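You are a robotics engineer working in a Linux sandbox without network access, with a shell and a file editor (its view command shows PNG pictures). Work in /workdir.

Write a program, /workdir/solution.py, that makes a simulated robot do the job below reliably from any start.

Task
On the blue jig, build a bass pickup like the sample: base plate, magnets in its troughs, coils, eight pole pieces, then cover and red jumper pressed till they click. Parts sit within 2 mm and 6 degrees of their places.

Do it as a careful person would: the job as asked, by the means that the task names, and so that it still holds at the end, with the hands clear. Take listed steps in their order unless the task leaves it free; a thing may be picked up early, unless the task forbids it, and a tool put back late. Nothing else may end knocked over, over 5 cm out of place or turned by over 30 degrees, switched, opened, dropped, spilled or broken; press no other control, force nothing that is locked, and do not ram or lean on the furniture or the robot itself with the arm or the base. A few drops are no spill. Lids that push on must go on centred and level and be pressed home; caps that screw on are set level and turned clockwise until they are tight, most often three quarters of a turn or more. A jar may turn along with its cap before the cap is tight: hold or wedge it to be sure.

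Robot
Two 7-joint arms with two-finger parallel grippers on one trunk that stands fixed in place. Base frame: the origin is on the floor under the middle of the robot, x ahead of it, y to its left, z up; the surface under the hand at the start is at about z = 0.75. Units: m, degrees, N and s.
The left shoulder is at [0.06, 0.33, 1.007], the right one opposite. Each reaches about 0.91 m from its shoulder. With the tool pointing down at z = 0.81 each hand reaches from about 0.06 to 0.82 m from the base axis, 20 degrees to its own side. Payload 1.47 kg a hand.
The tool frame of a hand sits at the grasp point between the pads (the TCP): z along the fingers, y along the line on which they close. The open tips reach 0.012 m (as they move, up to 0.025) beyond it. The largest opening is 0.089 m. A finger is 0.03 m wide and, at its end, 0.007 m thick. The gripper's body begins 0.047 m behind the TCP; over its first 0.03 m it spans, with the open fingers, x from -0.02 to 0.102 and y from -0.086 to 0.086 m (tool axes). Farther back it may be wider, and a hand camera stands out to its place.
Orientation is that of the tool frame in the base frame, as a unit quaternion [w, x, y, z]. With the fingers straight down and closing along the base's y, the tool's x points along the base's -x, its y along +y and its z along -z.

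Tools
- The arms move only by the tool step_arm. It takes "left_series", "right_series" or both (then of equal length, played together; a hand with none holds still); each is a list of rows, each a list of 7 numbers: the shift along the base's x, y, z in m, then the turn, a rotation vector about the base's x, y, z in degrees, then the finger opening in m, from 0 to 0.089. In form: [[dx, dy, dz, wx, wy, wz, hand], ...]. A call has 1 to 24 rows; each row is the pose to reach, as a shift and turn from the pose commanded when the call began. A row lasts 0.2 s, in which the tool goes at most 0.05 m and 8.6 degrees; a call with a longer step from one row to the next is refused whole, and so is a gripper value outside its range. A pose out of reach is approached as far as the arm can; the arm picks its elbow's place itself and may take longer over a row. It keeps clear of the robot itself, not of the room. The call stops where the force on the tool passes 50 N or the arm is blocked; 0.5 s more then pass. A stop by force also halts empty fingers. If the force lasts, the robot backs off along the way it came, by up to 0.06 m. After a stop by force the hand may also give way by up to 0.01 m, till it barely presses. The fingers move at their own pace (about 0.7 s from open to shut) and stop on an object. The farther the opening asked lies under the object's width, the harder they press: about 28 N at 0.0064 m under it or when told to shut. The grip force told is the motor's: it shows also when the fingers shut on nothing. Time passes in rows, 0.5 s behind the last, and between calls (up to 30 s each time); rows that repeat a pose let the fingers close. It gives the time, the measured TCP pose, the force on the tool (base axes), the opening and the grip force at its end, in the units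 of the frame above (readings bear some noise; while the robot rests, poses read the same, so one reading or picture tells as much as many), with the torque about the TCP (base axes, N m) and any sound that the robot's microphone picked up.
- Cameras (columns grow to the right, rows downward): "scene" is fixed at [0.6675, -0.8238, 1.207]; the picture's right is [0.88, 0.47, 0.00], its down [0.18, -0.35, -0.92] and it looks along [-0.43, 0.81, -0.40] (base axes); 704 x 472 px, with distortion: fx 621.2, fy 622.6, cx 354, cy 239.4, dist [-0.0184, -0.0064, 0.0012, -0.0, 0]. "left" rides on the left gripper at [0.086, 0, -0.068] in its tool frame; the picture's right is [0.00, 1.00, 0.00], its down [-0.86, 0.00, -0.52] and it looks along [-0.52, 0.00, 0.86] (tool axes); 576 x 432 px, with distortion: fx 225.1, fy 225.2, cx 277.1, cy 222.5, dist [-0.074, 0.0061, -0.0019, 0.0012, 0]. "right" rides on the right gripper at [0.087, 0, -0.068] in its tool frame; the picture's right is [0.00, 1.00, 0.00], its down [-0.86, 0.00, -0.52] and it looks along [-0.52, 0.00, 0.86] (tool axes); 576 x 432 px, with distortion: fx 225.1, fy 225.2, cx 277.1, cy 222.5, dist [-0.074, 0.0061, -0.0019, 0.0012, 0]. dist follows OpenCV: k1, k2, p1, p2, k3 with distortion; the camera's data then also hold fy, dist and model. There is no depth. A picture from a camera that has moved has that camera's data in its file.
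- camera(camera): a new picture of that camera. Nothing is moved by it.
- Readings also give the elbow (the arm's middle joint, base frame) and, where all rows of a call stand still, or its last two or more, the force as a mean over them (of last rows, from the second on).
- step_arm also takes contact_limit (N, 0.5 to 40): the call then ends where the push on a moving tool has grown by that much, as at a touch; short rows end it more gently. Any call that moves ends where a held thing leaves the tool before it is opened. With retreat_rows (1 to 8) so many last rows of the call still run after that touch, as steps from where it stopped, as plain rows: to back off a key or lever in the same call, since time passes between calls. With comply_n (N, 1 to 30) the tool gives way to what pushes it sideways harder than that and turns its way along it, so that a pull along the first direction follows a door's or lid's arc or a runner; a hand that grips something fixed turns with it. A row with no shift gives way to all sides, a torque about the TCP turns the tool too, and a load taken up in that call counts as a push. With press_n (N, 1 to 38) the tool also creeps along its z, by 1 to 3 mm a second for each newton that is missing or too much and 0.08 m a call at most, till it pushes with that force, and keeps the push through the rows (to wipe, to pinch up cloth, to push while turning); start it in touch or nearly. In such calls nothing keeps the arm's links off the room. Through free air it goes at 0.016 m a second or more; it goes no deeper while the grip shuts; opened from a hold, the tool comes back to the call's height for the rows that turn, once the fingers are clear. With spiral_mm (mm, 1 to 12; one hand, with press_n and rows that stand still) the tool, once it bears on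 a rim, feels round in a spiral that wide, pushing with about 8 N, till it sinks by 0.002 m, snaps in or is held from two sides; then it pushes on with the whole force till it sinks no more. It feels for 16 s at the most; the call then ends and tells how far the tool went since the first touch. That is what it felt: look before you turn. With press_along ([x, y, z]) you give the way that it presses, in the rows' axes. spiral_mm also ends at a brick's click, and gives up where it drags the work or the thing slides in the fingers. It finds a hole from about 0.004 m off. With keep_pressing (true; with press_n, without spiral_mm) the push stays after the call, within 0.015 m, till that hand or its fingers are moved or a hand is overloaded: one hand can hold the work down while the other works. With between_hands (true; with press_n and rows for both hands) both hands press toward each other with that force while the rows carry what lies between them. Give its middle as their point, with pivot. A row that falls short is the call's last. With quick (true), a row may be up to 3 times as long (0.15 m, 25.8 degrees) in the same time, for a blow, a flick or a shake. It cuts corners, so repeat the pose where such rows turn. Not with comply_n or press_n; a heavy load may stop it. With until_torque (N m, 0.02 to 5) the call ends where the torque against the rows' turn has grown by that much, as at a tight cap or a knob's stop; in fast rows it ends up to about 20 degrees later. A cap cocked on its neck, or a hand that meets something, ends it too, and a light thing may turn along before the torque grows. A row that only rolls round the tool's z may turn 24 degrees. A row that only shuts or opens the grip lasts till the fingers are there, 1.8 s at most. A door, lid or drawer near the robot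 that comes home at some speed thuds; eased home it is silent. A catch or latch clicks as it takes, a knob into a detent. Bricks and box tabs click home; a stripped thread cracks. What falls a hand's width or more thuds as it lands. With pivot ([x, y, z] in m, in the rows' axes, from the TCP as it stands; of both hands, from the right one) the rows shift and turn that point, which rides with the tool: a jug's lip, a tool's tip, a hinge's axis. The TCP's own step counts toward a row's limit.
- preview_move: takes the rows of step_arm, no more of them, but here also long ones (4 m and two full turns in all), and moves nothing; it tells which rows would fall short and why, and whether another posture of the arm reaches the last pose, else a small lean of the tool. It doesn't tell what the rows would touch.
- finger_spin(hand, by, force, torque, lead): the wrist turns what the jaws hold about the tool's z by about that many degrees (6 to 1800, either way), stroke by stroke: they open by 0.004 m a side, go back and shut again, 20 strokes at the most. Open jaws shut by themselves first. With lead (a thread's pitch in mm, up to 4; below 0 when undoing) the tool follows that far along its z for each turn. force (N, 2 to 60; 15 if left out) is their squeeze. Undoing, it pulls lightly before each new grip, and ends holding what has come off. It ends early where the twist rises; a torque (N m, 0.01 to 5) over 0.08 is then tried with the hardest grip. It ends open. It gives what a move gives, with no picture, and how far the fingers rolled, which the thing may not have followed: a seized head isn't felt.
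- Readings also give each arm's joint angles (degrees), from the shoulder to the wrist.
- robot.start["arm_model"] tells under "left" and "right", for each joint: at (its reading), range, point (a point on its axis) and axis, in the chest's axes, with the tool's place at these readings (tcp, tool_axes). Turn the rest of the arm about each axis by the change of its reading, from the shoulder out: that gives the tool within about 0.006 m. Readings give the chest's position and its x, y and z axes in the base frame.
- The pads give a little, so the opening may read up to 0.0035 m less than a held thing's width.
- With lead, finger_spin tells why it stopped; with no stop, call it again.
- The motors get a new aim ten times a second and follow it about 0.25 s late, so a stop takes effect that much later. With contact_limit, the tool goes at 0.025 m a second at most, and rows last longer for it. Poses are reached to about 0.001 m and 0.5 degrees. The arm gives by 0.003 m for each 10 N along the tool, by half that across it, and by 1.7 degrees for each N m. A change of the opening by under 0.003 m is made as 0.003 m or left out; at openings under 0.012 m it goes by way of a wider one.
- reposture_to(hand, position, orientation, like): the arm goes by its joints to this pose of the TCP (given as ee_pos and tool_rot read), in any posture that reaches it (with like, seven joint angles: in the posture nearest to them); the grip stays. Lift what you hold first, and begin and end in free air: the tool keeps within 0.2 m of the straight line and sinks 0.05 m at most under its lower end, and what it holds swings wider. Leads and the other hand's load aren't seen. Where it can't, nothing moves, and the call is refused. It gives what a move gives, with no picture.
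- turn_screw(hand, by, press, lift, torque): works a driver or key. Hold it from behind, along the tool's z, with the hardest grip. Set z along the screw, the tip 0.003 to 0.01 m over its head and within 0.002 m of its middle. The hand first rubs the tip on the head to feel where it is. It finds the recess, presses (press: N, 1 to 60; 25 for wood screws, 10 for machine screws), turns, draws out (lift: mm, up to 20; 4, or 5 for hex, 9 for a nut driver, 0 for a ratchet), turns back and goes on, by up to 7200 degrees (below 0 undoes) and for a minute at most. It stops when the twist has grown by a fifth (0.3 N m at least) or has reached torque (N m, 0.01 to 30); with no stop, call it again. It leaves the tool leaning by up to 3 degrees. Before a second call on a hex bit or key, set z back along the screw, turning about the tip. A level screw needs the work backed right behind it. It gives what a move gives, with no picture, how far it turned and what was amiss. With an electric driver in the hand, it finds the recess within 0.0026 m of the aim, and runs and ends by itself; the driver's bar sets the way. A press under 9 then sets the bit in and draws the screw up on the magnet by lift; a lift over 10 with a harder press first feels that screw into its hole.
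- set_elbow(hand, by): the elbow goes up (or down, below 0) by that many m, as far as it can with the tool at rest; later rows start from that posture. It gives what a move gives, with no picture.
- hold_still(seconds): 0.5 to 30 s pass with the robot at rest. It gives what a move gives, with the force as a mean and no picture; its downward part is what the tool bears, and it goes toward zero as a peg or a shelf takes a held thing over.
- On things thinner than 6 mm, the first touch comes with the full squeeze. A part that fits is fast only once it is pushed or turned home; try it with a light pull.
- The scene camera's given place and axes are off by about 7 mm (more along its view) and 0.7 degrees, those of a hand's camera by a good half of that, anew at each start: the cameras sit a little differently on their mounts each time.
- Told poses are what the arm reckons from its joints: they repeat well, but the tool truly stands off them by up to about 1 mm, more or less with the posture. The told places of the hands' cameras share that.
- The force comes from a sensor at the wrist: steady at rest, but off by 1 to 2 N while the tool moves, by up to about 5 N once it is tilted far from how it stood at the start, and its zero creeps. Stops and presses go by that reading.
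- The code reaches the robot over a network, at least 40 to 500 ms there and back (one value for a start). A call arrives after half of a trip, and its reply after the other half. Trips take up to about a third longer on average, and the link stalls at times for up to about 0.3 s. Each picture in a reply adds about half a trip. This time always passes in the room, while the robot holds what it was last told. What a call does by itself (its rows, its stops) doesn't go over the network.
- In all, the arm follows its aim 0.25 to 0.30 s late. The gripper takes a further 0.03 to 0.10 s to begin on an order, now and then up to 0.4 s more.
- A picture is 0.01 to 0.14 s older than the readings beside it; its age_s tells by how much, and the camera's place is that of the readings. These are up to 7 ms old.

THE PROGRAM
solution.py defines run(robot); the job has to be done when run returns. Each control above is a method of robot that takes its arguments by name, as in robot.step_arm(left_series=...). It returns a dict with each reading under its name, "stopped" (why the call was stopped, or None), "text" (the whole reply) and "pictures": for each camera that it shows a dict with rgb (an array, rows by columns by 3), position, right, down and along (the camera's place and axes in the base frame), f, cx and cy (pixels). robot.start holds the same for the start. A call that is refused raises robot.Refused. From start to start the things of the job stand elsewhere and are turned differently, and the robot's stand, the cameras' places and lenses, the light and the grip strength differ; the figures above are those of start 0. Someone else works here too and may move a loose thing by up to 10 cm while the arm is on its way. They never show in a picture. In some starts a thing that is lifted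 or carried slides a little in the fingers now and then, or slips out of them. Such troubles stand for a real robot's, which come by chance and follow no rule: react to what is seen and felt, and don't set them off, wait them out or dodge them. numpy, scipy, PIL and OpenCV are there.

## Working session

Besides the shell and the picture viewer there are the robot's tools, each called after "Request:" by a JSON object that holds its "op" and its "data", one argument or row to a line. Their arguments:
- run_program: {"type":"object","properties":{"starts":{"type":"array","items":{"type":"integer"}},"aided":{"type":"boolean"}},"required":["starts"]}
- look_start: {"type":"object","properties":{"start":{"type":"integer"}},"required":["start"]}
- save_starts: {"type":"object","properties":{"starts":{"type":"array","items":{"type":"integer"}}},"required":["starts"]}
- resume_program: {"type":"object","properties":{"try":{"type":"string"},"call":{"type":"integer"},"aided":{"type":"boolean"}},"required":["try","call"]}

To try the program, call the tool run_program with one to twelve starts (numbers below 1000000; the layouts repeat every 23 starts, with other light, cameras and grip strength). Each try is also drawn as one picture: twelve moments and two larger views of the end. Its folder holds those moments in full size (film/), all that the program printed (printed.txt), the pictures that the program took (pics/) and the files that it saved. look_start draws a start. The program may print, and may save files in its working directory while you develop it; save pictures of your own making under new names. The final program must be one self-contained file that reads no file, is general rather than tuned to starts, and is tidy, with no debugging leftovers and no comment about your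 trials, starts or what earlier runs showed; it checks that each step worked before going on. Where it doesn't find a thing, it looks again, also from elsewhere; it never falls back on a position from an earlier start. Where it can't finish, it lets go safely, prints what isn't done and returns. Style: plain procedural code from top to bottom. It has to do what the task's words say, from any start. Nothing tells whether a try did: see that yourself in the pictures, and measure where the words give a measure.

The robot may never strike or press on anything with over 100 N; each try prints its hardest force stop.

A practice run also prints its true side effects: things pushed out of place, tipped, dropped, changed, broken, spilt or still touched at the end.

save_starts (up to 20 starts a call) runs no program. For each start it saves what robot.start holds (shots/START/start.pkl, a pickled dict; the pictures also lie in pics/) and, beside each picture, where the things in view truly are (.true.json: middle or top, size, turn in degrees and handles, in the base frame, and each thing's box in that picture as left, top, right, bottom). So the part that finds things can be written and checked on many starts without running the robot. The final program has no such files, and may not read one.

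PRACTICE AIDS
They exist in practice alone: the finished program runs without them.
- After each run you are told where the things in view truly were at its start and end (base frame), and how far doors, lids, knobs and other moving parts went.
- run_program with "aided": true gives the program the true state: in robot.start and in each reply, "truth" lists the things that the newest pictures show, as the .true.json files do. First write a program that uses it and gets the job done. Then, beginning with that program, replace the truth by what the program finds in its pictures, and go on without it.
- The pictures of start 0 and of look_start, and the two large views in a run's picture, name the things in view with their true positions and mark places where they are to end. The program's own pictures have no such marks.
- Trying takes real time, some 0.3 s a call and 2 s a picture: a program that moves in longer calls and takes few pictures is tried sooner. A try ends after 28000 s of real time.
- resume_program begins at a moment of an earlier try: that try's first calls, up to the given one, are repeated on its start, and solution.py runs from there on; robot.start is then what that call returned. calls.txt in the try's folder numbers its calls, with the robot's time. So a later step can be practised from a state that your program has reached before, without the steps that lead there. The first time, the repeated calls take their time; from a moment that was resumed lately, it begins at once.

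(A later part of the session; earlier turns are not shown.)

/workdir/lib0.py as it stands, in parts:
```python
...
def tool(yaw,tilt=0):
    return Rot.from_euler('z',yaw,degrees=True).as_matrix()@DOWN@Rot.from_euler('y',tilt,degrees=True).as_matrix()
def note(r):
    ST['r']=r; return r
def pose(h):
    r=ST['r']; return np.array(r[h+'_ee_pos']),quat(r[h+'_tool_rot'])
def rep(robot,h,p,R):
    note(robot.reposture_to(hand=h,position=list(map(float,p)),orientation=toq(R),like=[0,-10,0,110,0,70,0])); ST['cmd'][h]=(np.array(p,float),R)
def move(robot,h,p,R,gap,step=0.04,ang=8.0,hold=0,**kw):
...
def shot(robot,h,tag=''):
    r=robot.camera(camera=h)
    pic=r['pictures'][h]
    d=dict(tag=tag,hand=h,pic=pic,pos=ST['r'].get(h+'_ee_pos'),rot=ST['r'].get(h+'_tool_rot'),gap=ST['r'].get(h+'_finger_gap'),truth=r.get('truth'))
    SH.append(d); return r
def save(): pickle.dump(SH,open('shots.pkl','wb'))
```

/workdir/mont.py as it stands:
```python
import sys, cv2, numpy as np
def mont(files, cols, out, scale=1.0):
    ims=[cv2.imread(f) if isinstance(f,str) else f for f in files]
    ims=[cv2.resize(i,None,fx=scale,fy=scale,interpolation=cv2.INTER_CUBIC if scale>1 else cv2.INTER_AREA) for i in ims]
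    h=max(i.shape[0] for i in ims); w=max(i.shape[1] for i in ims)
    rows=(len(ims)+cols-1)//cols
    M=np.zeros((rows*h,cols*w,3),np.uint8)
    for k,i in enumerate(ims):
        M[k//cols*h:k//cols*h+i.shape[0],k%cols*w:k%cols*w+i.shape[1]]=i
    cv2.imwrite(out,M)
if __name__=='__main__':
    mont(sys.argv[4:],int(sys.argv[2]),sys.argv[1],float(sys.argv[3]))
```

Request:
{"op": "run_program", "data": {
  "starts": [0],
  "aided": true
}}

```text
start 0: the program ran to its end; ended at 295 s after 168 calls; force stops 0; side effects: none; picture: runs/006_start0/film.png
truly, at the start (base frame, m): base plate middle [0.387, 0.413, 0.756], turned 81.0 degrees; magnet bar middle [0.432, 0.135, 0.764], turned -92.0 degrees; wound coil middle [0.527, 0.298, 0.756], turned -78.0 degrees; magnet bar middle [0.384, 0.134, 0.764], turned -87.0 degrees; wound coil middle [0.425, 0.241, 0.756], turned -176.0 degrees; pole piece middle [0.305, -0.096, 0.759], turned 104.0 degrees; pole piece middle [0.361, -0.374, 0.759], turned -117.0 degrees; pole piece middle [0.391, 0.06, 0.759], turned -154.0 degrees; pole piece middle [0.652, -0.154, 0.759], turned -129.0 degrees; pole piece middle [0.39, -0.129, 0.759], turned 106.0 degrees; pole piece middle [0.539, -0.091, 0.759], turned 91.0 degrees; pole piece middle [0.356, 0.063, 0.759], turned -21.0 degrees; pole piece middle [0.543, -0.037, 0.759], turned 125.0 degrees; pickup cover middle [0.46, -0.204, 0.759], turned -112.0 degrees; red jumper middle [0.312, 0.076, 0.756], turned 75.0 degrees; cross screwdriver middle [0.595, 0.22, 0.765], turned -97.0 degrees
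truly, at the end (base frame, m): base plate middle [0.387, 0.413, 0.756], turned 81.0 degrees; magnet bar middle [0.432, 0.135, 0.764], turned -92.0 degrees; wound coil middle [0.527, 0.298, 0.756], turned -78.0 degrees; magnet bar middle [0.384, 0.134, 0.764], turned -87.0 degrees; wound coil middle [0.425, 0.241, 0.756], turned -176.0 degrees; pole piece middle [0.305, -0.096, 0.759], turned 104.0 degrees; pole piece middle [0.361, -0.374, 0.759], turned -117.0 degrees; pole piece middle [0.391, 0.06, 0.759], turned -154.0 degrees; pole piece middle [0.652, -0.154, 0.759], turned -129.0 degrees; pole piece middle [0.39, -0.129, 0.759], turned 106.0 degrees; pole piece middle [0.539, -0.091, 0.759], turned 91.0 degrees; pole piece middle [0.356, 0.063, 0.759], turned -21.0 degrees; pole piece middle [0.543, -0.037, 0.759], turned 125.0 degrees; pickup cover middle [0.483, -0.224, 0.759], turned -108.0 degrees; red jumper middle [0.312, 0.076, 0.756], turned 75.0 degrees; rusty stripped screw middle [0.609, 0.369, 0.753], turned 39.0 degrees
arr [-0.5  0.6 -0.2 -0.1  0.2  0. ]
zero [-0.1 -0.1 -0.2 -0.1  0.1 -0.1]
zero [-0.1 -0.1 -0.2 -0.1  0.1 -0.1]
zero [-0.1 -0.1 -0.2 -0.1  0.1 -0.1]
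zero [-0.1 -0.1 -0.2 -0.1  0.1 -0.1]
1mm [ 0.  -0.1  0.  -0.1  0.1 -0.1]
1mm [ 0.1 -0.2  0.  -0.1  0.1 -0.1]
1mm [-0.1 -0.2 -0.5 -0.1  0.1  0. ]
1mm [-0.1 -0.1 -0.3 -0.1  0.1 -0.1]
1mm [-0.2 -0.1 -0.3 -0.1  0.1  0. ]
1mm [-0.1 -0.2 -0.4 -0.1  0.1  0. ]
1mm [-0.2 -0.1 -0.4 -0.1  0.1  0. ]
1mm [-0.2  0.  -0.3 -0.1  0.1  0. ]
10mm slow [-0.2  0.1  0.  -0.1  0.1  0. ]
10mm slow [ 0.   0.5  0.2 -0.1  0.1  0. ]
10mm slow [-0.3  0.3 -0.1 -0.1  0.1  0. ]
10mm slow [ 0.3 -0.1  0.4 -0.1  0.1  0. ]
10mm slow [-0.3  0.1 -0.2 -0.1  0.1  0. ]
10mm slow [ 0.2 -0.1  0.4 -0.1  0.1 -0.1]
10mm slow [-0.3  0.   0.  -0.1  0.1  0. ]
10mm slow [ 0.2  0.   0.1 -0.1  0.1  0. ]
10mm hold [-0.4  0.   0.  -0.1  0.1  0. ]
10mm hold [ 0.2  0.3 -0.3 -0.1  0.1  0. ]
10mm hold [ 0.2  0.  -0.2 -0.1  0.1 -0.1]
10mm hold [ 0.  -0.3  0.  -0.1  0.1  0. ]
10mm hold [-0.1 -0.2 -0.7 -0.1  0.1  0. ]
10mm hold [ 0.1 -0.2  0.2 -0.1  0.1  0. ]
10mm hold [ 0.  -0.2 -0.4 -0.1  0.1  0. ]
10mm hold [ 0.   0.2  0.1 -0.1  0.1  0. ]
0.3mm x [-0.4  0.2  0.1 -0.1  0.1  0. ]
0.3mm x [-0.7  0.2  0.1 -0.1  0.1  0. ]
0.3mm x [ 0.6 -0.3 -0.1 -0.1  0.1 -0.1]
0.3mm x [ 0.2 -0.1  0.  -0.1  0.1  0. ]
0.3mm x [-0.1 -0.1  0.  -0.1  0.1  0. ]
0.3mm x [-0.4 -0.1  0.  -0.1  0.1  0. ]
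0.3mm x [ 0.2  0.4 -0.1 -0.1  0.1  0. ]
0.3mm x [-0.   0.4  0.  -0.1  0.1  0. ]
jig touch [ 0.4604 -0.0398  0.7903] [ 0.4  0.2  0.  -0.1  0.1  0.2]
```

```bash
cd /workdir
cat > zoom.py <<'E'
import sys,pickle,cv2,numpy as np
from mont import mont
S=pickle.load(open(sys.argv[1]+'/shots.pkl','rb'))
ims=[]
for a in sys.argv[4:]:
    i,x0,y0,x1,y1=map(int,a.split(','))
    im=np.ascontiguousarray(S[i]['pic']['rgb'][y0:y1,x0:x1,::-1]); im=cv2.resize(im,None,fx=float(sys.argv[3]),fy=float(sys.argv[3]),interpolation=cv2.INTER_CUBIC); cv2.putText(im,f"{i} {S[i]['tag']}",(5,15),0,0.45,(0,255,255),1); ims.append(im)
mont(ims,int(sys.argv[2]),'v/a.png',1)
E
python3 -c "
import pickle
S=pickle.load(open('runs/006_start0/shots.pkl','rb'))
print([(i,s['tag']) for i,s in enumerate(S)])"
python3 zoom.py runs/006_start0 3 2.2 53,130,60,430,330 55,130,60,430,330 57,130,60,430,330 24,130,60,430,330 23,130,60,430,330 22,130,60,430,330
```

```text
[(0, 'cal90'), (1, 'cal135'), (2, 'cal180'), (3, 'cal225'), (4, 'cal270'), (5, 'cal315'), (6, 'cal'), (7, 'cal'), (8, 'cal'), (9, 'cal'), (10, 'cal'), (11, 'cal'), (12, 'cal'), (13, 'gap0.05'), (14, 'gap0.021'), (15, 'gap0.01'), (16, 'gap0.0'), (17, 'cover'), (18, 'cover'), (19, 'cover'), (20, 'sample'), (21, 'sample'), (22, 'sample'), (23, 'sample'), (24, 'sample'), (25, 'rack'), (26, 'rack'), (27, 'rack'), (28, 'mag'), (29, 'mag'), (30, 'mag'), (31, 'jumper'), (32, 'jumper'), (33, 'jumper'), (34, 'jumper'), (35, 'jumper'), (36, 'jumper'), (37, 'coil'), (38, 'coil'), (39, 'coil'), (40, 'cal270'), (41, 'cal225'), (42, 'cal180'), (43, 'cal135'), (44, 'cal90'), (45, 'cal45'), (46, 'cal'), (47, 'cal'), (48, 'cal'), (49, 'cal'), (50, 'cal'), (51, 'cal'), (52, 'platehi'), (53, 'x'), (54, 'plate'), (55, 'plate'), (56, 'plate'), (57, 'plate'), (58, 'plate'),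 (59, 'plate'), (60, 'plate'), (61, 'plate'), (62, 'plate')]
```

View /workdir/v/a.png

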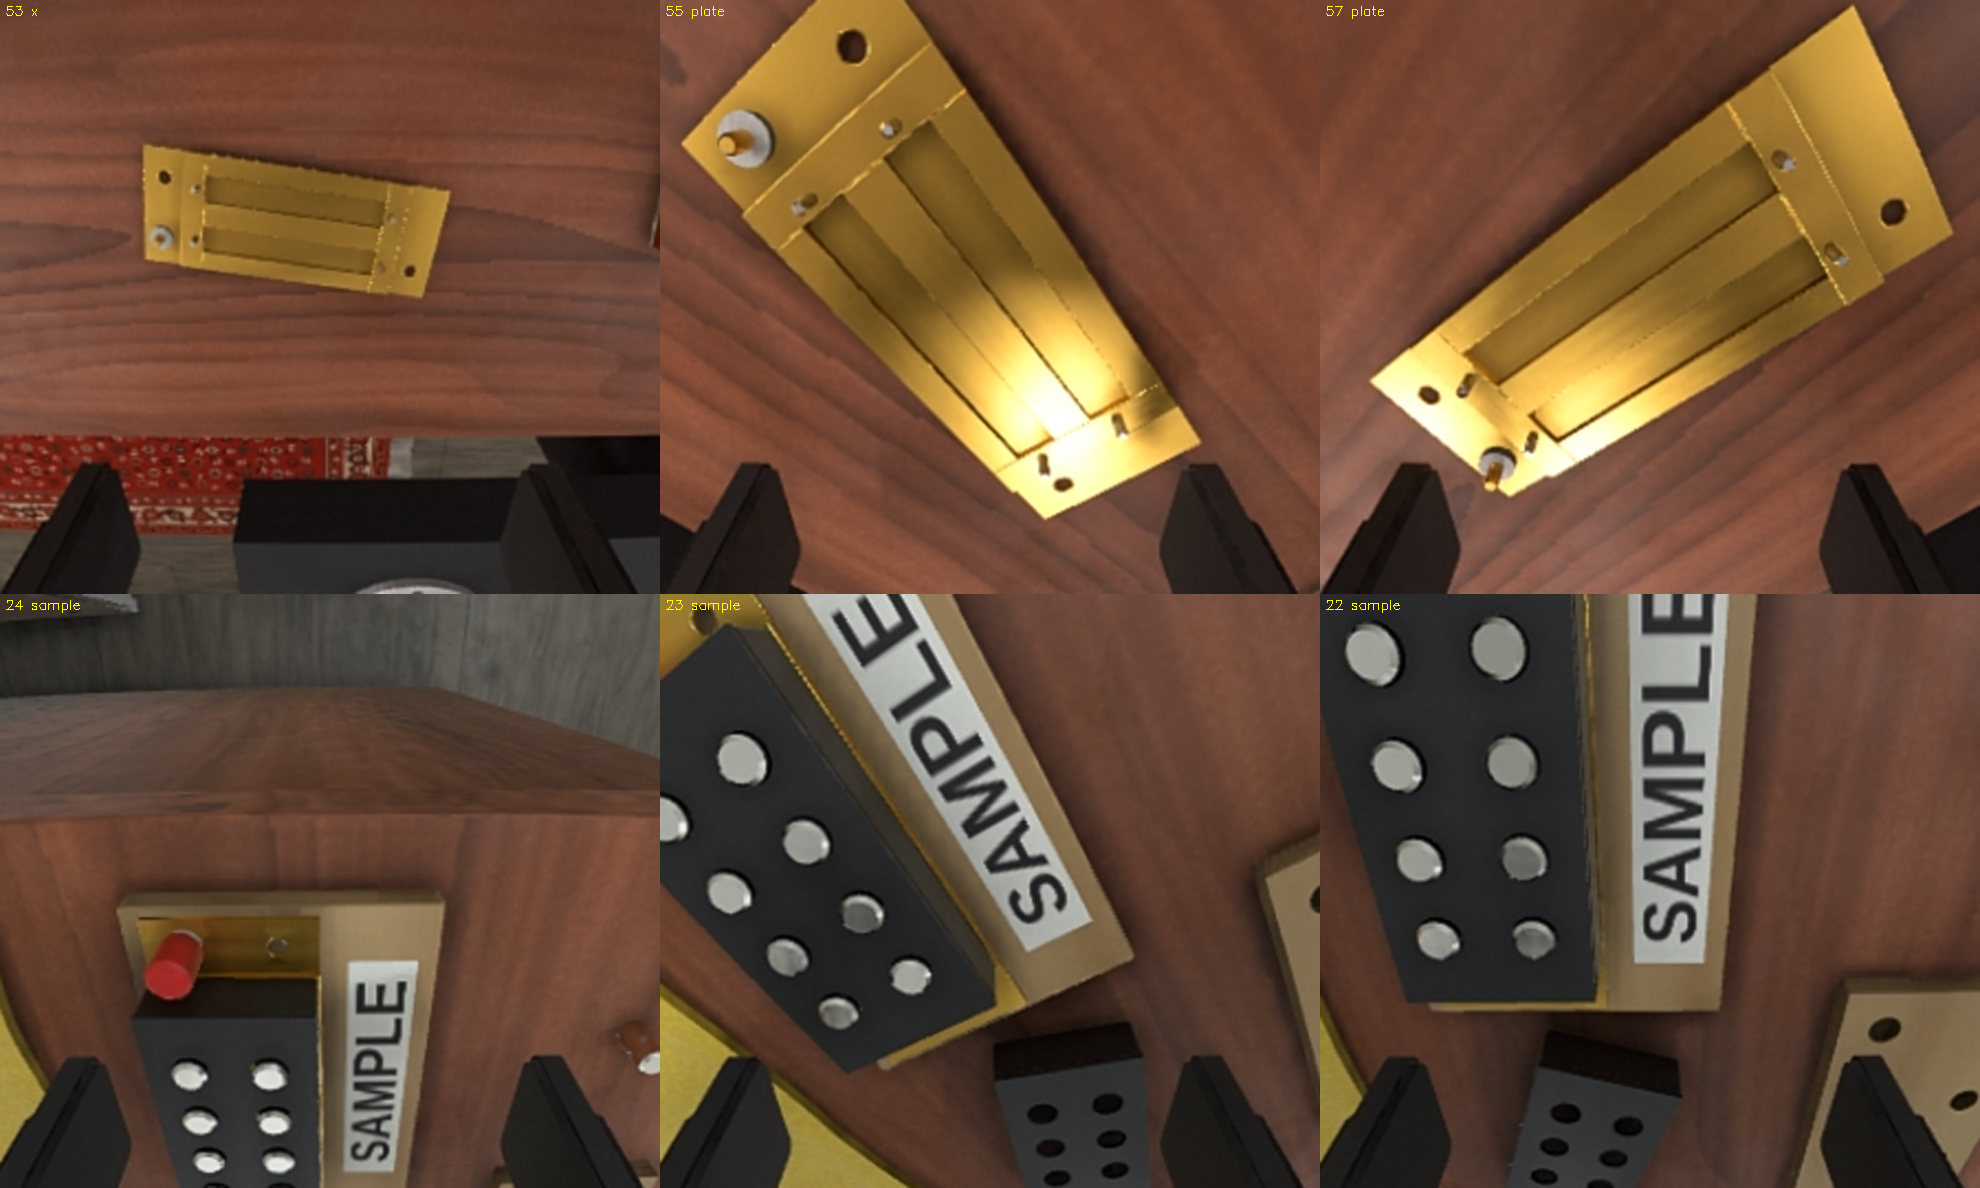

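```bash
cd /workdir; cat > vis0.py <<'E'
import numpy as np, cv2, pickle
from scipy.spatial.transform import Rotation as Rot
from scipy.optimize import least_squares
from scipy.ndimage import map_coordinates
np.set_printoptions(precision=4,suppress=True,linewidth=170)
MOUNT={'left':np.zeros(6),'right':np.zeros(6),'scene':np.zeros(6)}
def rv(w): return cv2.Rodrigues(np.asarray(w,float))[0]
def mkview(s):
    p=s['pic']; M=np.array([p['right'],p['down'],p['along']]).T; u,_,vt=np.linalg.svd(M)
    return dict(hand=s['hand'],rgb=p['rgb'].astype(np.float32),C=np.array(p['position']),M=u@vt,f=np.array([p['f'],p['fy']]),c=np.array([p['cx'],p['cy']]),dist=np.array(p['dist']),s=s)
def cam(v,m=None):
    m=MOUNT[v['hand']] if m is None else m
    return v['C']+v['M']@m[:3], v['M']@rv(m[3:6])
def project(v,P,m=None):
    C,M=cam(v,m); q=(P-C)@M; z=np.maximum(q[...,2],1e-3); x=q[...,0]/z; y=q[...,1]/z
    k1,k2,p1,p2,_=v['dist']; r=x*x+y*y; g=1+r*(k1+k2*r)
    f=v['f']*(1+(m[6] if m is not None and len(m)>6 else 0))
    return np.stack([x*g+2*p1*x*y+p2*(r+2*x*x),y*g+p1*(r+2*y*y)+2*p2*x*y],-1)*f+v['c']
def rays(v,uv):
    K=np.array([[v['f'][0],0,v['c'][0]],[0,v['f'][1],v['c'][1]],[0,0,1]])
    n=cv2.undistortPointsIter(np.asarray(uv,float).reshape(-1,1,2),K,v['dist'],None,None,(3,30,1e-8)).reshape(-1,2)
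    C,M=cam(v); d=np.c_[n,np.ones(len(n))]@M.T
    return C,d/np.linalg.norm(d,axis=1)[:,None]
def onplane(v,uv,z):
    C,d=rays(v,uv); return C+d*((z-C[2])/d[:,2])[:,None]
def rect(v,c,yaw,z,hx,hy,res):
    a=np.arange(-hx,hx+res/2,res); b=np.arange(hy,-hy-res/2,-res); A,B=np.meshgrid(a,b); R=rv([0,0,np.radians(yaw)])
    P=np.stack([A,B,0*A],-1)@R.T+[c[0],c[1],z]; uv=project(v,P).astype(np.float32)
    return cv2.remap(v['rgb'],uv[...,0],uv[...,1],cv2.INTER_CUBIC)
def load(d): return [mkview(s) for s in pickle.load(open(d+'/shots.pkl','rb'))]
E
cat > t_ba.py <<'E'
from vis0 import *
V=load('runs/006_start0')
def ba(vs,free_f=False,pv=False):
    # dense patch matching on the table plane
    h=vs[0]['hand']; m=np.r_[MOUNT[h],0]; zt=0.75
    for it in range(4):
        res=0.0006; c=(0.46,-0.04); H=0.17
        ims=[cv2.cvtColor(rect(v,c,0,zt,H,H,res),cv2.COLOR_RGB2GRAY) for v in vs]
        rg=[rect(v,c,0,zt,H,H,res) for v in vs]
        wood=[cv2.erode(((r[...,0]>1.25*r[...,1])&(r[...,0]<2.1*r[...,1])&(r[...,0]>70)).astype(np.uint8),np.ones((9,9))) for r in rg]
        hp=[cv2.GaussianBlur(i,(0,0),1.2)-cv2.GaussianBlur(i,(0,0),5) for i in ims]
        obs=[]; w=22; s=16 if it==0 else 4
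        for i in range(len(vs)):
          for j in range(i+1,len(vs)):
            for y in range(w+s,ims[0].shape[0]-w-s,36):
              for x in range(w+s,ims[0].shape[1]-w-s,36):
                if wood[i][y-w:y+w+1,x-w:x+w+1].min()==0 or wood[j][y-w:y+w+1,x-w:x+w+1].min()==0: continue
                r=cv2.matchTemplate(hp[j][y-w-s:y+w+s+1,x-w-s:x+w+s+1],hp[i][y-w:y+w+1,x-w:x+w+1],cv2.TM_CCOEFF_NORMED)
                _,mx,_,(px,py)=cv2.minMaxLoc(r)
                if mx<0.75 or px in(0,2*s) or py in (0,2*s): continue
                q=r[py-1:py+2,px-1:px+2]; g=np.array([q[1,2]-q[1,0],q[2,1]-q[0,1]])/2
                Hh=-np.array([[q[1,2]+q[1,0]-2*q[1,1],(q[2,2]+q[0,0]-q[0,2]-q[2,0])/4],[0,q[2,1]+q[0,1]-2*q[1,1]]]);Hh[1,0]=Hh[0,1]
                if np.linalg.eigvalsh(Hh)[0]<1e-3: continue
                d=np.linalg.solve(Hh,g)+[px-s,py-s]
                P=np.array([c[0]-H+x*res,c[1]+H-y*res,zt]); Q=P+[d[0]*res,-d[1]*res,0]
                L=np.linalg.cholesky(Hh/np.trace(Hh)).T@np.diag([1,-1])
                obs.append((i,j,project(vs[i],P),project(vs[j],Q),L))
        I=np.array([o[0] for o in obs]);J=np.array([o[1] for o in obs]);A=np.array([o[2] for o in obs]);B=np.array([o[3] for o in obs]);L=np.array([o[4] for o in obs])
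        def f(x):
            MOUNT[h]=x[:6]; PA=np.zeros((len(I),3));PB=PA.copy()
            for k,v in enumerate(vs):
                v=dict(v); v['f']=v['f']*(1+x[7]*free_f)
                if pv: v['C']=v['C']+x[8+3*k:11+3*k]
                if (I==k).any(): PA[I==k]=onplane(v,A[I==k],x[6])
                if (J==k).any(): PB[J==k]=onplane(v,B[J==k],x[6])
            return np.r_[np.einsum('nij,nj->ni',L,(PA-PB)[:,:2]).ravel()*1000,x[7],x[8:]*1000*0.7]
        r=least_squares(f,np.r_[MOUNT[h],zt,0,np.zeros(3*len(vs)*pv)],loss='cauchy',f_scale=0.2,x_scale=1e-3); f(r.x); zt=r.x[6]
    print(h,len(obs),'t',r.x[:3]*1000,'r',np.degrees(r.x[3:6]),'z',zt,'f',r.x[7],'mad',np.median(abs(r.fun)))
    if pv: print((r.x[8:]*1000).round(2).reshape(-1,3).T)
for vs in (V[0:13],V[40:52]):
    ba(vs); ba(vs,True); ba(vs,False,True)
pickle.dump(MOUNT,open('m006.pkl','wb'))
E
time python3 t_ba.py
```

```text
right 1741 t [ 2.2627 -1.678   1.9992] r [-0.4667  0.1071  0.2495] z 0.7491821396137478 f 0.0 mad 0.10874575853669083
right 1749 t [ 2.2828 -1.7444  1.8072] r [-0.4847  0.1011  0.2502] z 0.7491633602072593 f 0.001244952257917971 mad 0.10896169391950294
right 1741 t [ 2.3653 -1.8271  2.1091] r [-0.4782  0.0598  0.2385] z 0.7489102362080401 f 8.098057072408231e-20 mad 0.03527577170820272
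[[-0.24 -0.01  0.24  0.07 -0.15 -0.18  0.08 -0.    0.    0.03  0.03 -0.03  0.1 ]
 [ 0.41 -0.1   0.15 -0.02 -0.08 -0.27  0.15 -0.05  0.03 -0.04 -0.03 -0.14  0.3 ]
 [ 0.04  0.14  0.06  0.02 -0.35 -0.09 -0.07 -0.35 -0.29  0.14  0.11  0.21  0.  ]]
left 1465 t [ 1.5024 -2.4364 -1.4549] r [ 0.0632 -0.0534  0.023 ] z 0.7507004007430573 f 0.0 mad 0.12516962527958422
left 1466 t [ 1.4995 -2.4444 -1.4816] r [ 0.0604 -0.0529  0.0234] z 0.7506995993800517 f 0.00019274234355587456 mad 0.12572805265620138Traceback (most recent call last):
  File "/workdir/t_ba.py", line 41, in <module>
    ba(vs); ba(vs,True); ba(vs,False,True)
                         ~~^^^^^^^^^^^^^^^
  File "/workdir/t_ba.py", line 37, in ba
    r=least_squares(f,np.r_[MOUNT[h],zt,0,np.zeros(3*len(vs)*pv)],loss='cauchy',f_scale=0.2,x_scale=1e-3); f(r.x); zt=r.x[6]
    return func(*args, **kwargs)
    vector_fun = VectorFunction(
        fun_wrapped,
    ...<6 lines>...
        workers=workers
    )
    self._update_fun()
    ~~~~~~~~~~~~~~~~^^
    self.f = self.fun_wrapped(xp_copy(self.x))
             ~~~~~~~~~~~~~~~~^^^^^^^^^^^^^^^^^
    return np.atleast_1d(self.fun(x))
                         ~~~~~~~~^^^
    return self.f(x, *self.args, **self.kwargs)
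           ~~~~~~^^^^^^^^^^^^^^^^^^^^^^^^^^^^^^
  File "/workdir/t_ba.py", line 36, in f
    return np.r_[np.einsum('nij,nj->ni',L,(PA-PB)[:,:2]).ravel()*1000,x[7],x[8:]*1000*0.7]
                 ~~~~~~~~~^^^^^^^^^^^^^^^^^^^^^^^^^^^^^^
    return c_einsum(*operands, **kwargs)
ValueError: einstein sum subscripts string contains too many subscripts for operand 0

real	0m39.732s
user	0m48.105s
sys	0m2.617s
```

```bash
cd /workdir; cat > t_rect.py <<'E'
from vis0 import *
from mont import mont
V=load('runs/006_start0')
MOUNT['right']=np.r_[np.array([2.3,-1.75,2.0])/1000,np.radians([-0.47,0.09,0.245])]
MOUNT['left']=np.r_[np.array([1.5,-2.44,-1.45])/1000,np.radians([0.06,-0.05,0.02])]
def grid(i,c,yaw,z,hx,hy,res=0.000125):
    im=np.clip(rect(V[i],c,yaw,z,hx,hy,res),0,255).astype(np.uint8)[:,:,::-1].copy()
    for a in range(-int(hx*100)*10,int(hx*1000)+1,10):
        x=int(round((a/1000+hx)/res)); cv2.putText(im,str(a),(x+2,10),0,0.35,(255,255,255),1)
        for b in range(-int(hy*100)*10,int(hy*1000)+1,10):
            y=int(round((hy-b/1000)/res)); cv2.drawMarker(im,(x,y),(255,255,0),cv2.MARKER_CROSS,5,1); cv2.putText(im,str(b),(0,y),0,0.35,(255,255,255),1)
    cv2.putText(im,f'{i} z={z}',(30,25),0,0.45,(0,255,255),1)
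    return im
if __name__=='__main__':
    mont([grid(i,(0.387,0.413),81,z,0.07,0.03,0.00015) for i,z in ((54,0.7535),(58,0.7535),(56,0.7535),(60,0.7535))]+[grid(i,(0.425,0.241),4,0.762,0.055,0.02,0.00015) for i in (37,38)],2,'v/a.png')
E
python3 t_rect.py
```

```text
(no output)
```

View /workdir/v/a.png

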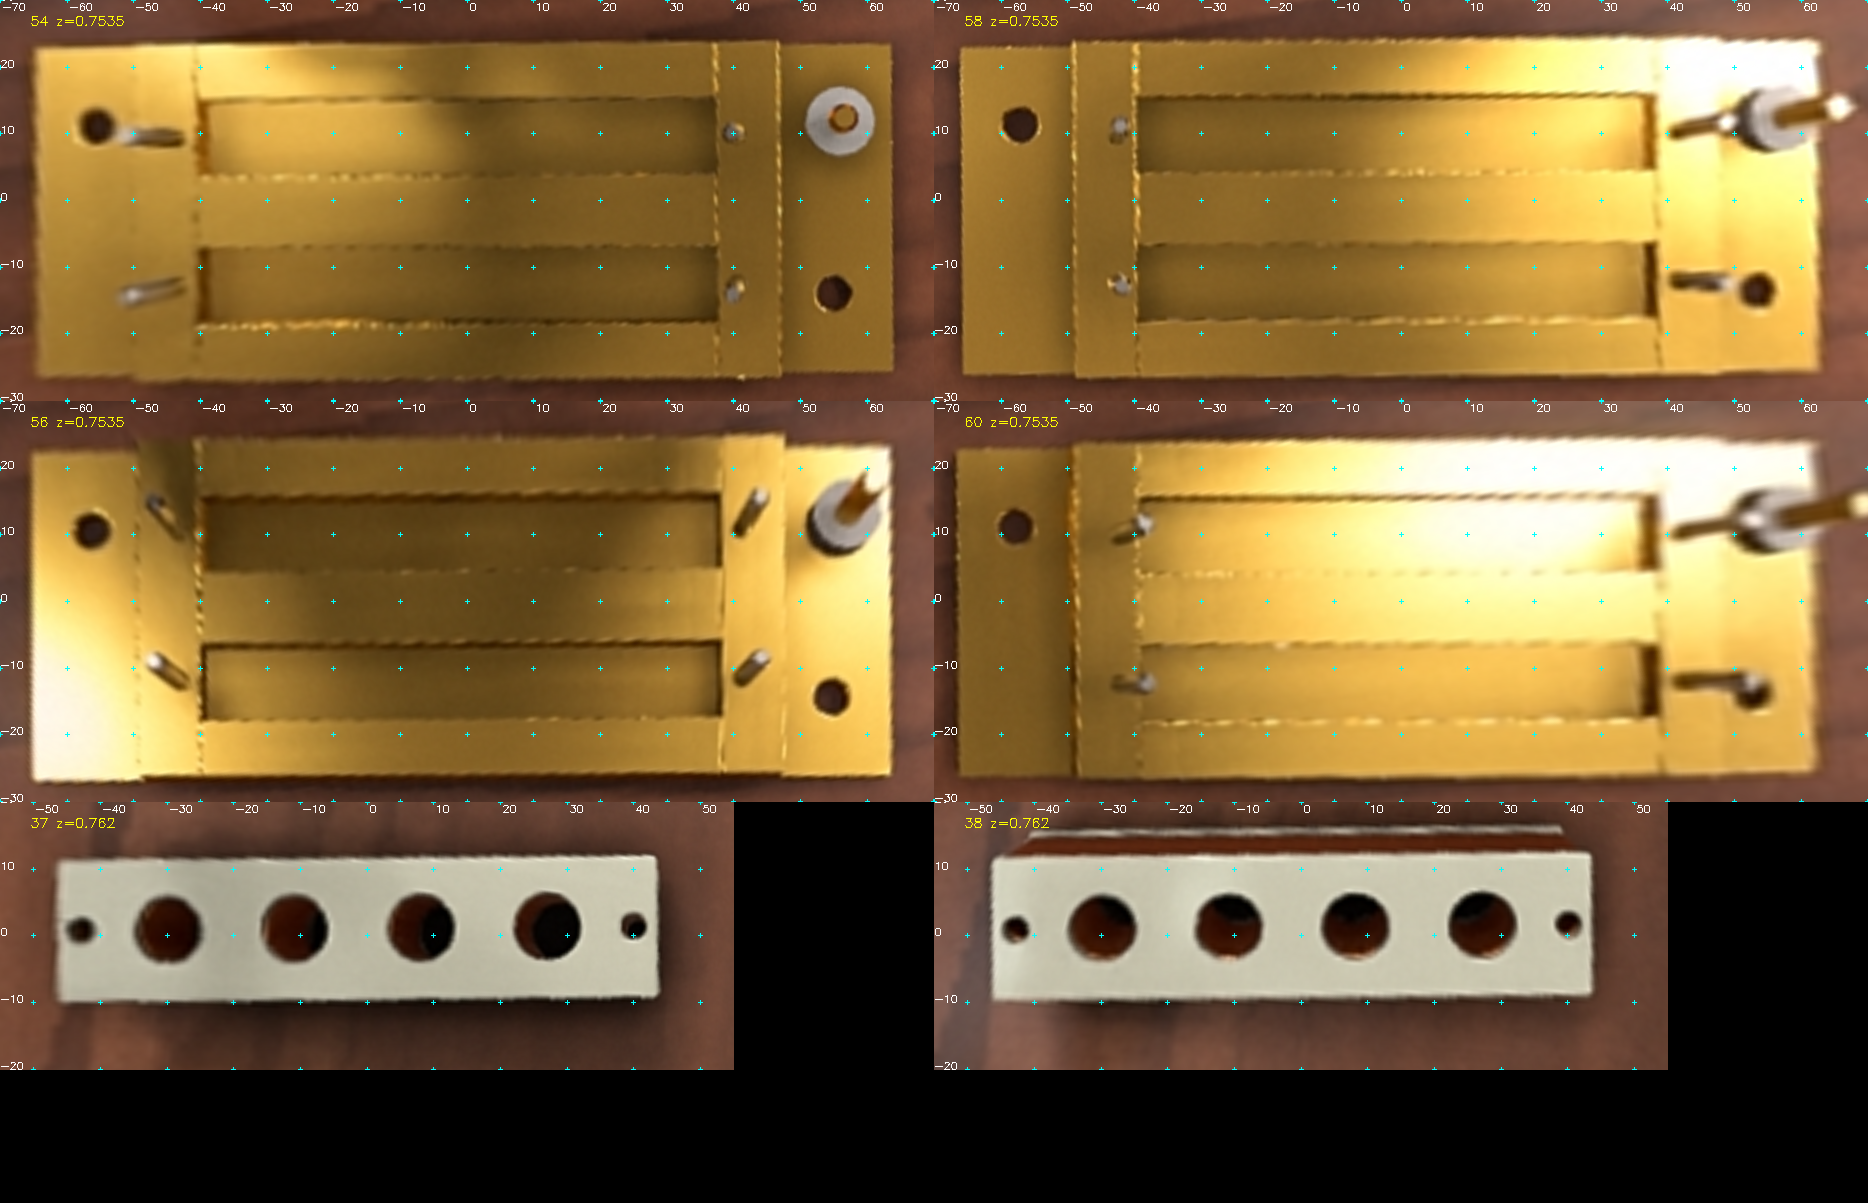

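```bash
cd /workdir; cat > t2.py <<'E'
from t_rect import *
r=0.00022
mont([grid(i,(0.46,-0.04),90,0.765,0.088,0.046,r) for i in (7,12)]+[grid(i,(0.46,-0.34),90,z,0.075,0.032,r) for i,z in ((20,0.7805),(22,0.7805),(24,0.7805),(21,0.7805))],2,'v/a.png')
E
python3 t2.py; cp v/a.png v/b.png; python3 zoom.py runs/006_start0 6 4 31,240,200,320,300 32,240,200,320,300 33,240,200,320,300 34,240,230,320,330 35,240,230,320,330 36,240,230,320,330
```

```text
(no output)
```

View /workdir/v/b.png

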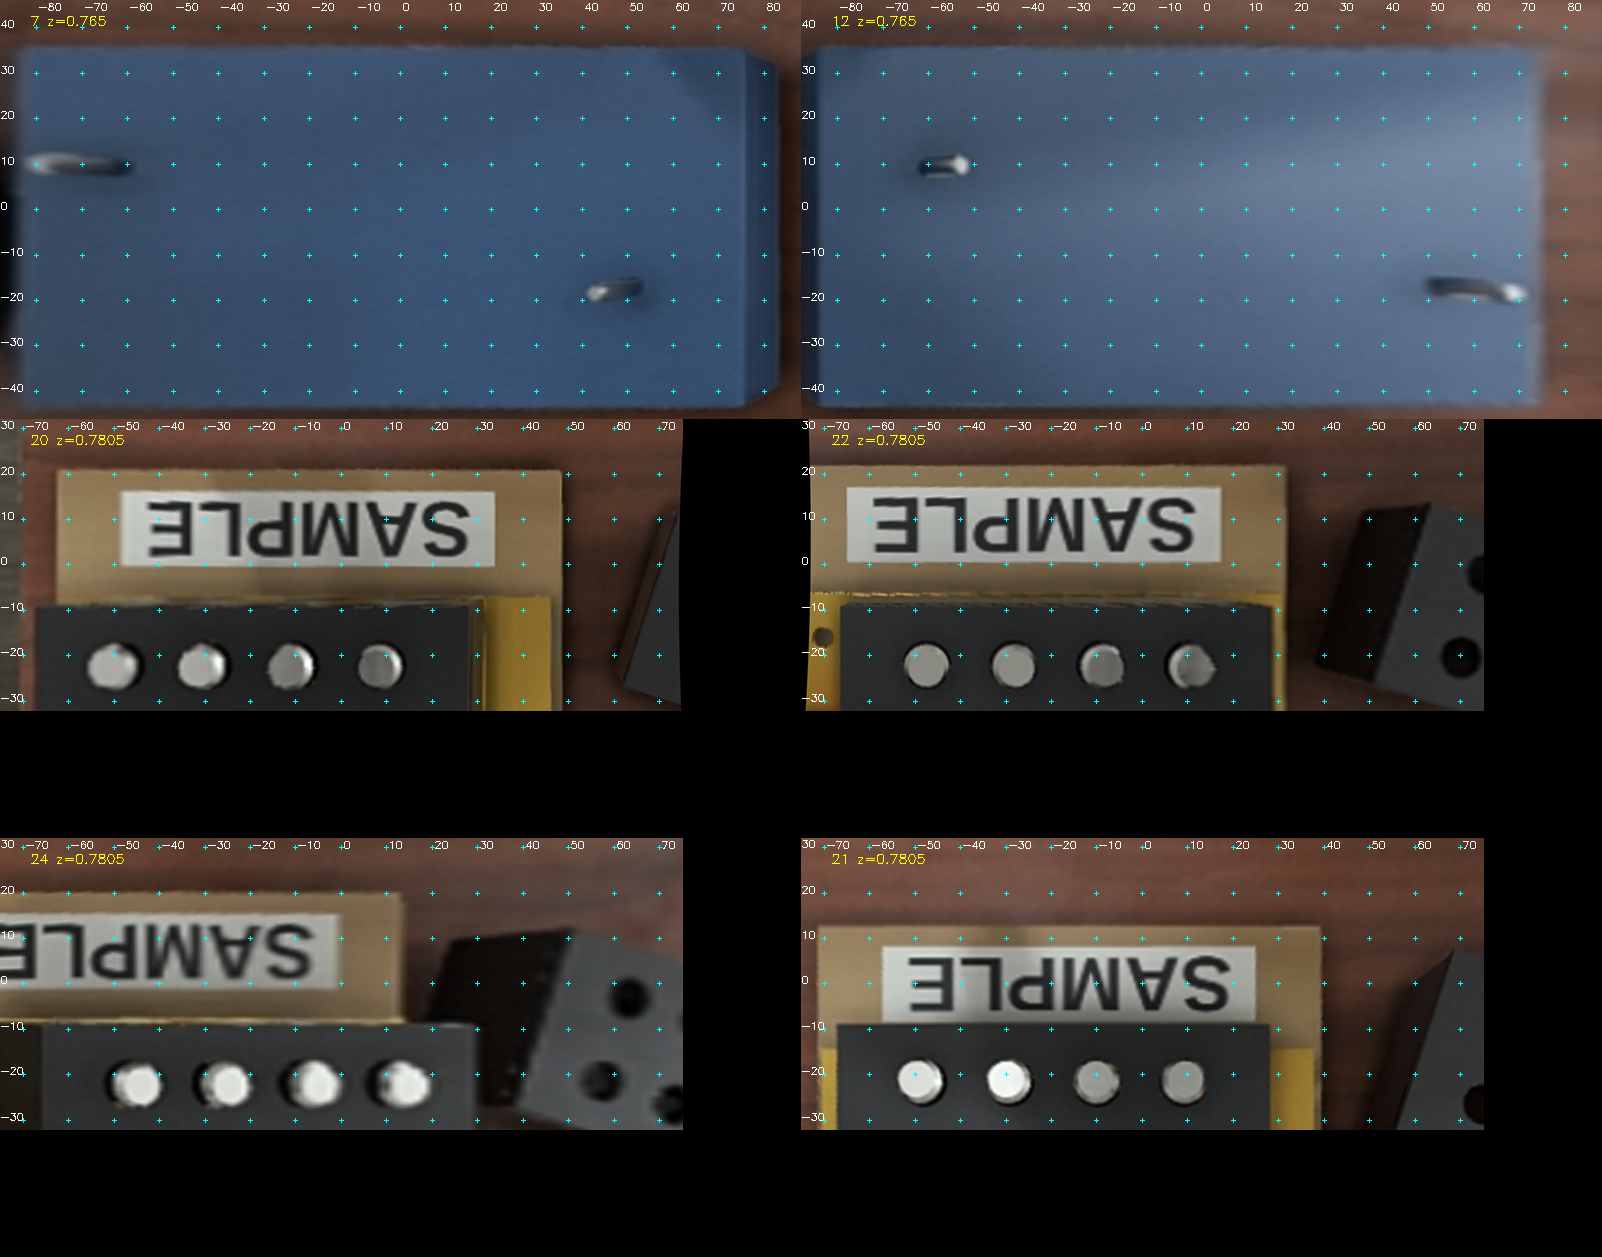

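View /workdir/v/a.png

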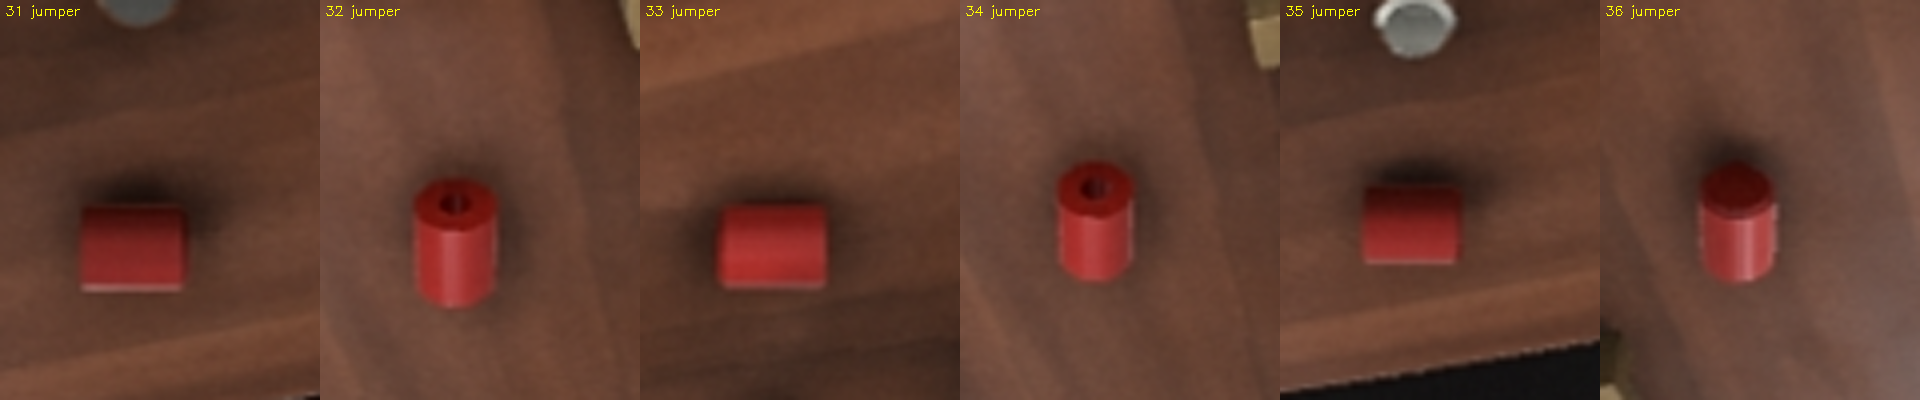

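```bash
cd /workdir
python3 mont.py v/b.png 8 0.41 shots/{0..22}/pics/000_right.png shots/{0..16}/pics/000_left.png
cat lib0.py > solution.py; cat >> solution.py <<'E'
def run(robot):
    note(robot.start)
    rep(robot,'left',[0.35,0.45,1.0],tool(180)); rep(robot,'right',[0.35,-0.33,1.0],tool(180))
    h='left'
    for yaw,tilt,P in [(180,15,(0.33,0.3)),(180,30,(0.33,0.3)),(90,50,(0.32,0.45)),(90,60,(0.32,0.45)),(90,68,(0.32,0.45)),(90,75,(0.32,0.45)),(90,-25,(0.32,0.3)),(90,-35,(0.32,0.3)),(90,-42,(0.32,0.3)),(90,-50,(0.32,0.3))]:
        R=tool(yaw,tilt); 
        low=min((R@np.array([x,0,0.025]))[2] for x in (-0.015,0.015))
        move(robot,h,[*P,0.90],R,0.018)
        move(robot,h,[*P,0.75-low+0.03],R,0.018,hold=1)
        r=move(robot,h,[*P,0.75-low-0.003],R,0.018,step=0.0015,contact_limit=3)
        print(yaw,tilt,round((pose(h)[0][2]+low-0.75)*1000,1),r[h+'_force'],r[h+'_wrist_torque'],r[h+'_joint angles'],(r['stopped'] or '')[:70])
        move(robot,h,[*P,0.90],R,0.018)
    move(robot,h,[0.42,0.1,0.9],tool(180),0.018)
    move(robot,'right',[0.42,-0.16,0.88],tool(270,20),0.089)
    rep(robot,'right',[0.42,-0.14,0.90],tool(270,80)); shot(robot,'right','side')
    shot(robot,'scene','scene')
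    save()
E
```

```text
(no output)
```

Request:
{"op": "run_program", "data": {
  "starts": [0]
}}

```text
start 0: the program ran to its end; ended at 127 s after 47 calls; force stops 0; side effects: none; picture: runs/007_start0/film.png
truly, at the start (base frame, m): base plate middle [0.387, 0.413, 0.756], turned 81.0 degrees; magnet bar middle [0.432, 0.135, 0.764], turned -92.0 degrees; wound coil middle [0.527, 0.298, 0.756], turned -78.0 degrees; magnet bar middle [0.384, 0.134, 0.764], turned -87.0 degrees; wound coil middle [0.425, 0.241, 0.756], turned -176.0 degrees; pole piece middle [0.305, -0.096, 0.759], turned 104.0 degrees; pole piece middle [0.361, -0.374, 0.759], turned -117.0 degrees; pole piece middle [0.391, 0.06, 0.759], turned -154.0 degrees; pole piece middle [0.652, -0.154, 0.759], turned -129.0 degrees; pole piece middle [0.39, -0.129, 0.759], turned 106.0 degrees; pole piece middle [0.539, -0.091, 0.759], turned 91.0 degrees; pole piece middle [0.356, 0.063, 0.759], turned -21.0 degrees; pole piece middle [0.543, -0.037, 0.759], turned 125.0 degrees; pickup cover middle [0.46, -0.204, 0.759], turned -112.0 degrees; red jumper middle [0.312, 0.076, 0.756], turned 75.0 degrees; cross screwdriver middle [0.595, 0.22, 0.765], turned -97.0 degrees
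truly, at the end (base frame, m): base plate middle [0.387, 0.413, 0.756], turned 81.0 degrees; magnet bar middle [0.432, 0.135, 0.764], turned -92.0 degrees; wound coil middle [0.527, 0.298, 0.756], turned -78.0 degrees; magnet bar middle [0.384, 0.134, 0.764], turned -87.0 degrees; wound coil middle [0.425, 0.241, 0.756], turned -176.0 degrees; pole piece middle [0.361, -0.374, 0.759], turned -117.0 degrees; pole piece middle [0.391, 0.06, 0.759], turned -154.0 degrees; pole piece middle [0.652, -0.154, 0.759], turned -129.0 degrees; pole piece middle [0.39, -0.129, 0.759], turned 106.0 degrees; pole piece middle [0.539, -0.091, 0.759], turned 91.0 degrees; pole piece middle [0.356, 0.063, 0.759], turned -21.0 degrees; pole piece middle [0.543, -0.037, 0.759], turned 125.0 degrees; pickup cover middle [0.46, -0.204, 0.759], turned -112.0 degrees; red jumper middle [0.312, 0.076, 0.756], turned 75.0 degrees; blue jig middle [0.465, -0.045, 0.762], turned -90.0 degrees; pole rack middle [0.36, -0.23, 0.754], turned -90.0 degrees
180 15 0.9 [0.2, 0.0, 0.4] [-0.01, 0.0, -0.01] [3.9, -17.6, -4.9, 180.0, -25.8, 2.8, 24.4] stopped in row 22 (left hand): the force on the tool changed by as muc
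180 30 92.0 [0.0, 0.0, 0.0] [0.01, 0.0, -0.01] [55.4, -101.1, -66.1, 181.0, -89.9, 84.1, 55.4] 
90 50 92.5 [0.1, 0.1, -0.1] [0.0, 0.02, -0.03] [48.3, -95.2, -85.6, 135.1, -41.4, 92.2, -82.8] 
90 60 91.9 [0.0, 0.2, -0.3] [-0.03, 0.03, -0.02] [48.6, -95.1, -90.6, 131.3, -35.2, 91.8, -87.4] 
90 68 91.9 [0.1, 0.0, -0.2] [0.0, 0.03, -0.05] [49.3, -94.7, -94.9, 128.3, -29.7, 91.8, -91.5] 
90 75 92.2 [0.3, 0.0, -0.2] [0.0, 0.03, -0.07] [49.8, -97.3, -97.9, 125.6, -26.8, 93.3, -93.1] 
90 -25 92.4 [0.1, 0.1, 0.0] [-0.03, 0.01, 0.03] [58.6, -29.0, -33.0, 156.8, -40.4, 69.2, -37.0] 
90 -35 91.8 [0.0, -0.1, 0.2] [-0.01, 0.0, 0.03] [59.5, -19.7, -28.0, 153.6, -39.9, 72.8, -32.9] 
90 -42 91.8 [0.0, -0.1, 0.2] [-0.03, 0.0, 0.04] [58.4, -13.2, -23.2, 151.4, -39.6, 75.4, -30.4] 
90 -50 91.8 [0.1, 0.0, 0.2] [-0.05, 0.01, 0.04] [58.0, -6.3, -19.5, 148.7, -39.7, 78.9, -27.5]
```

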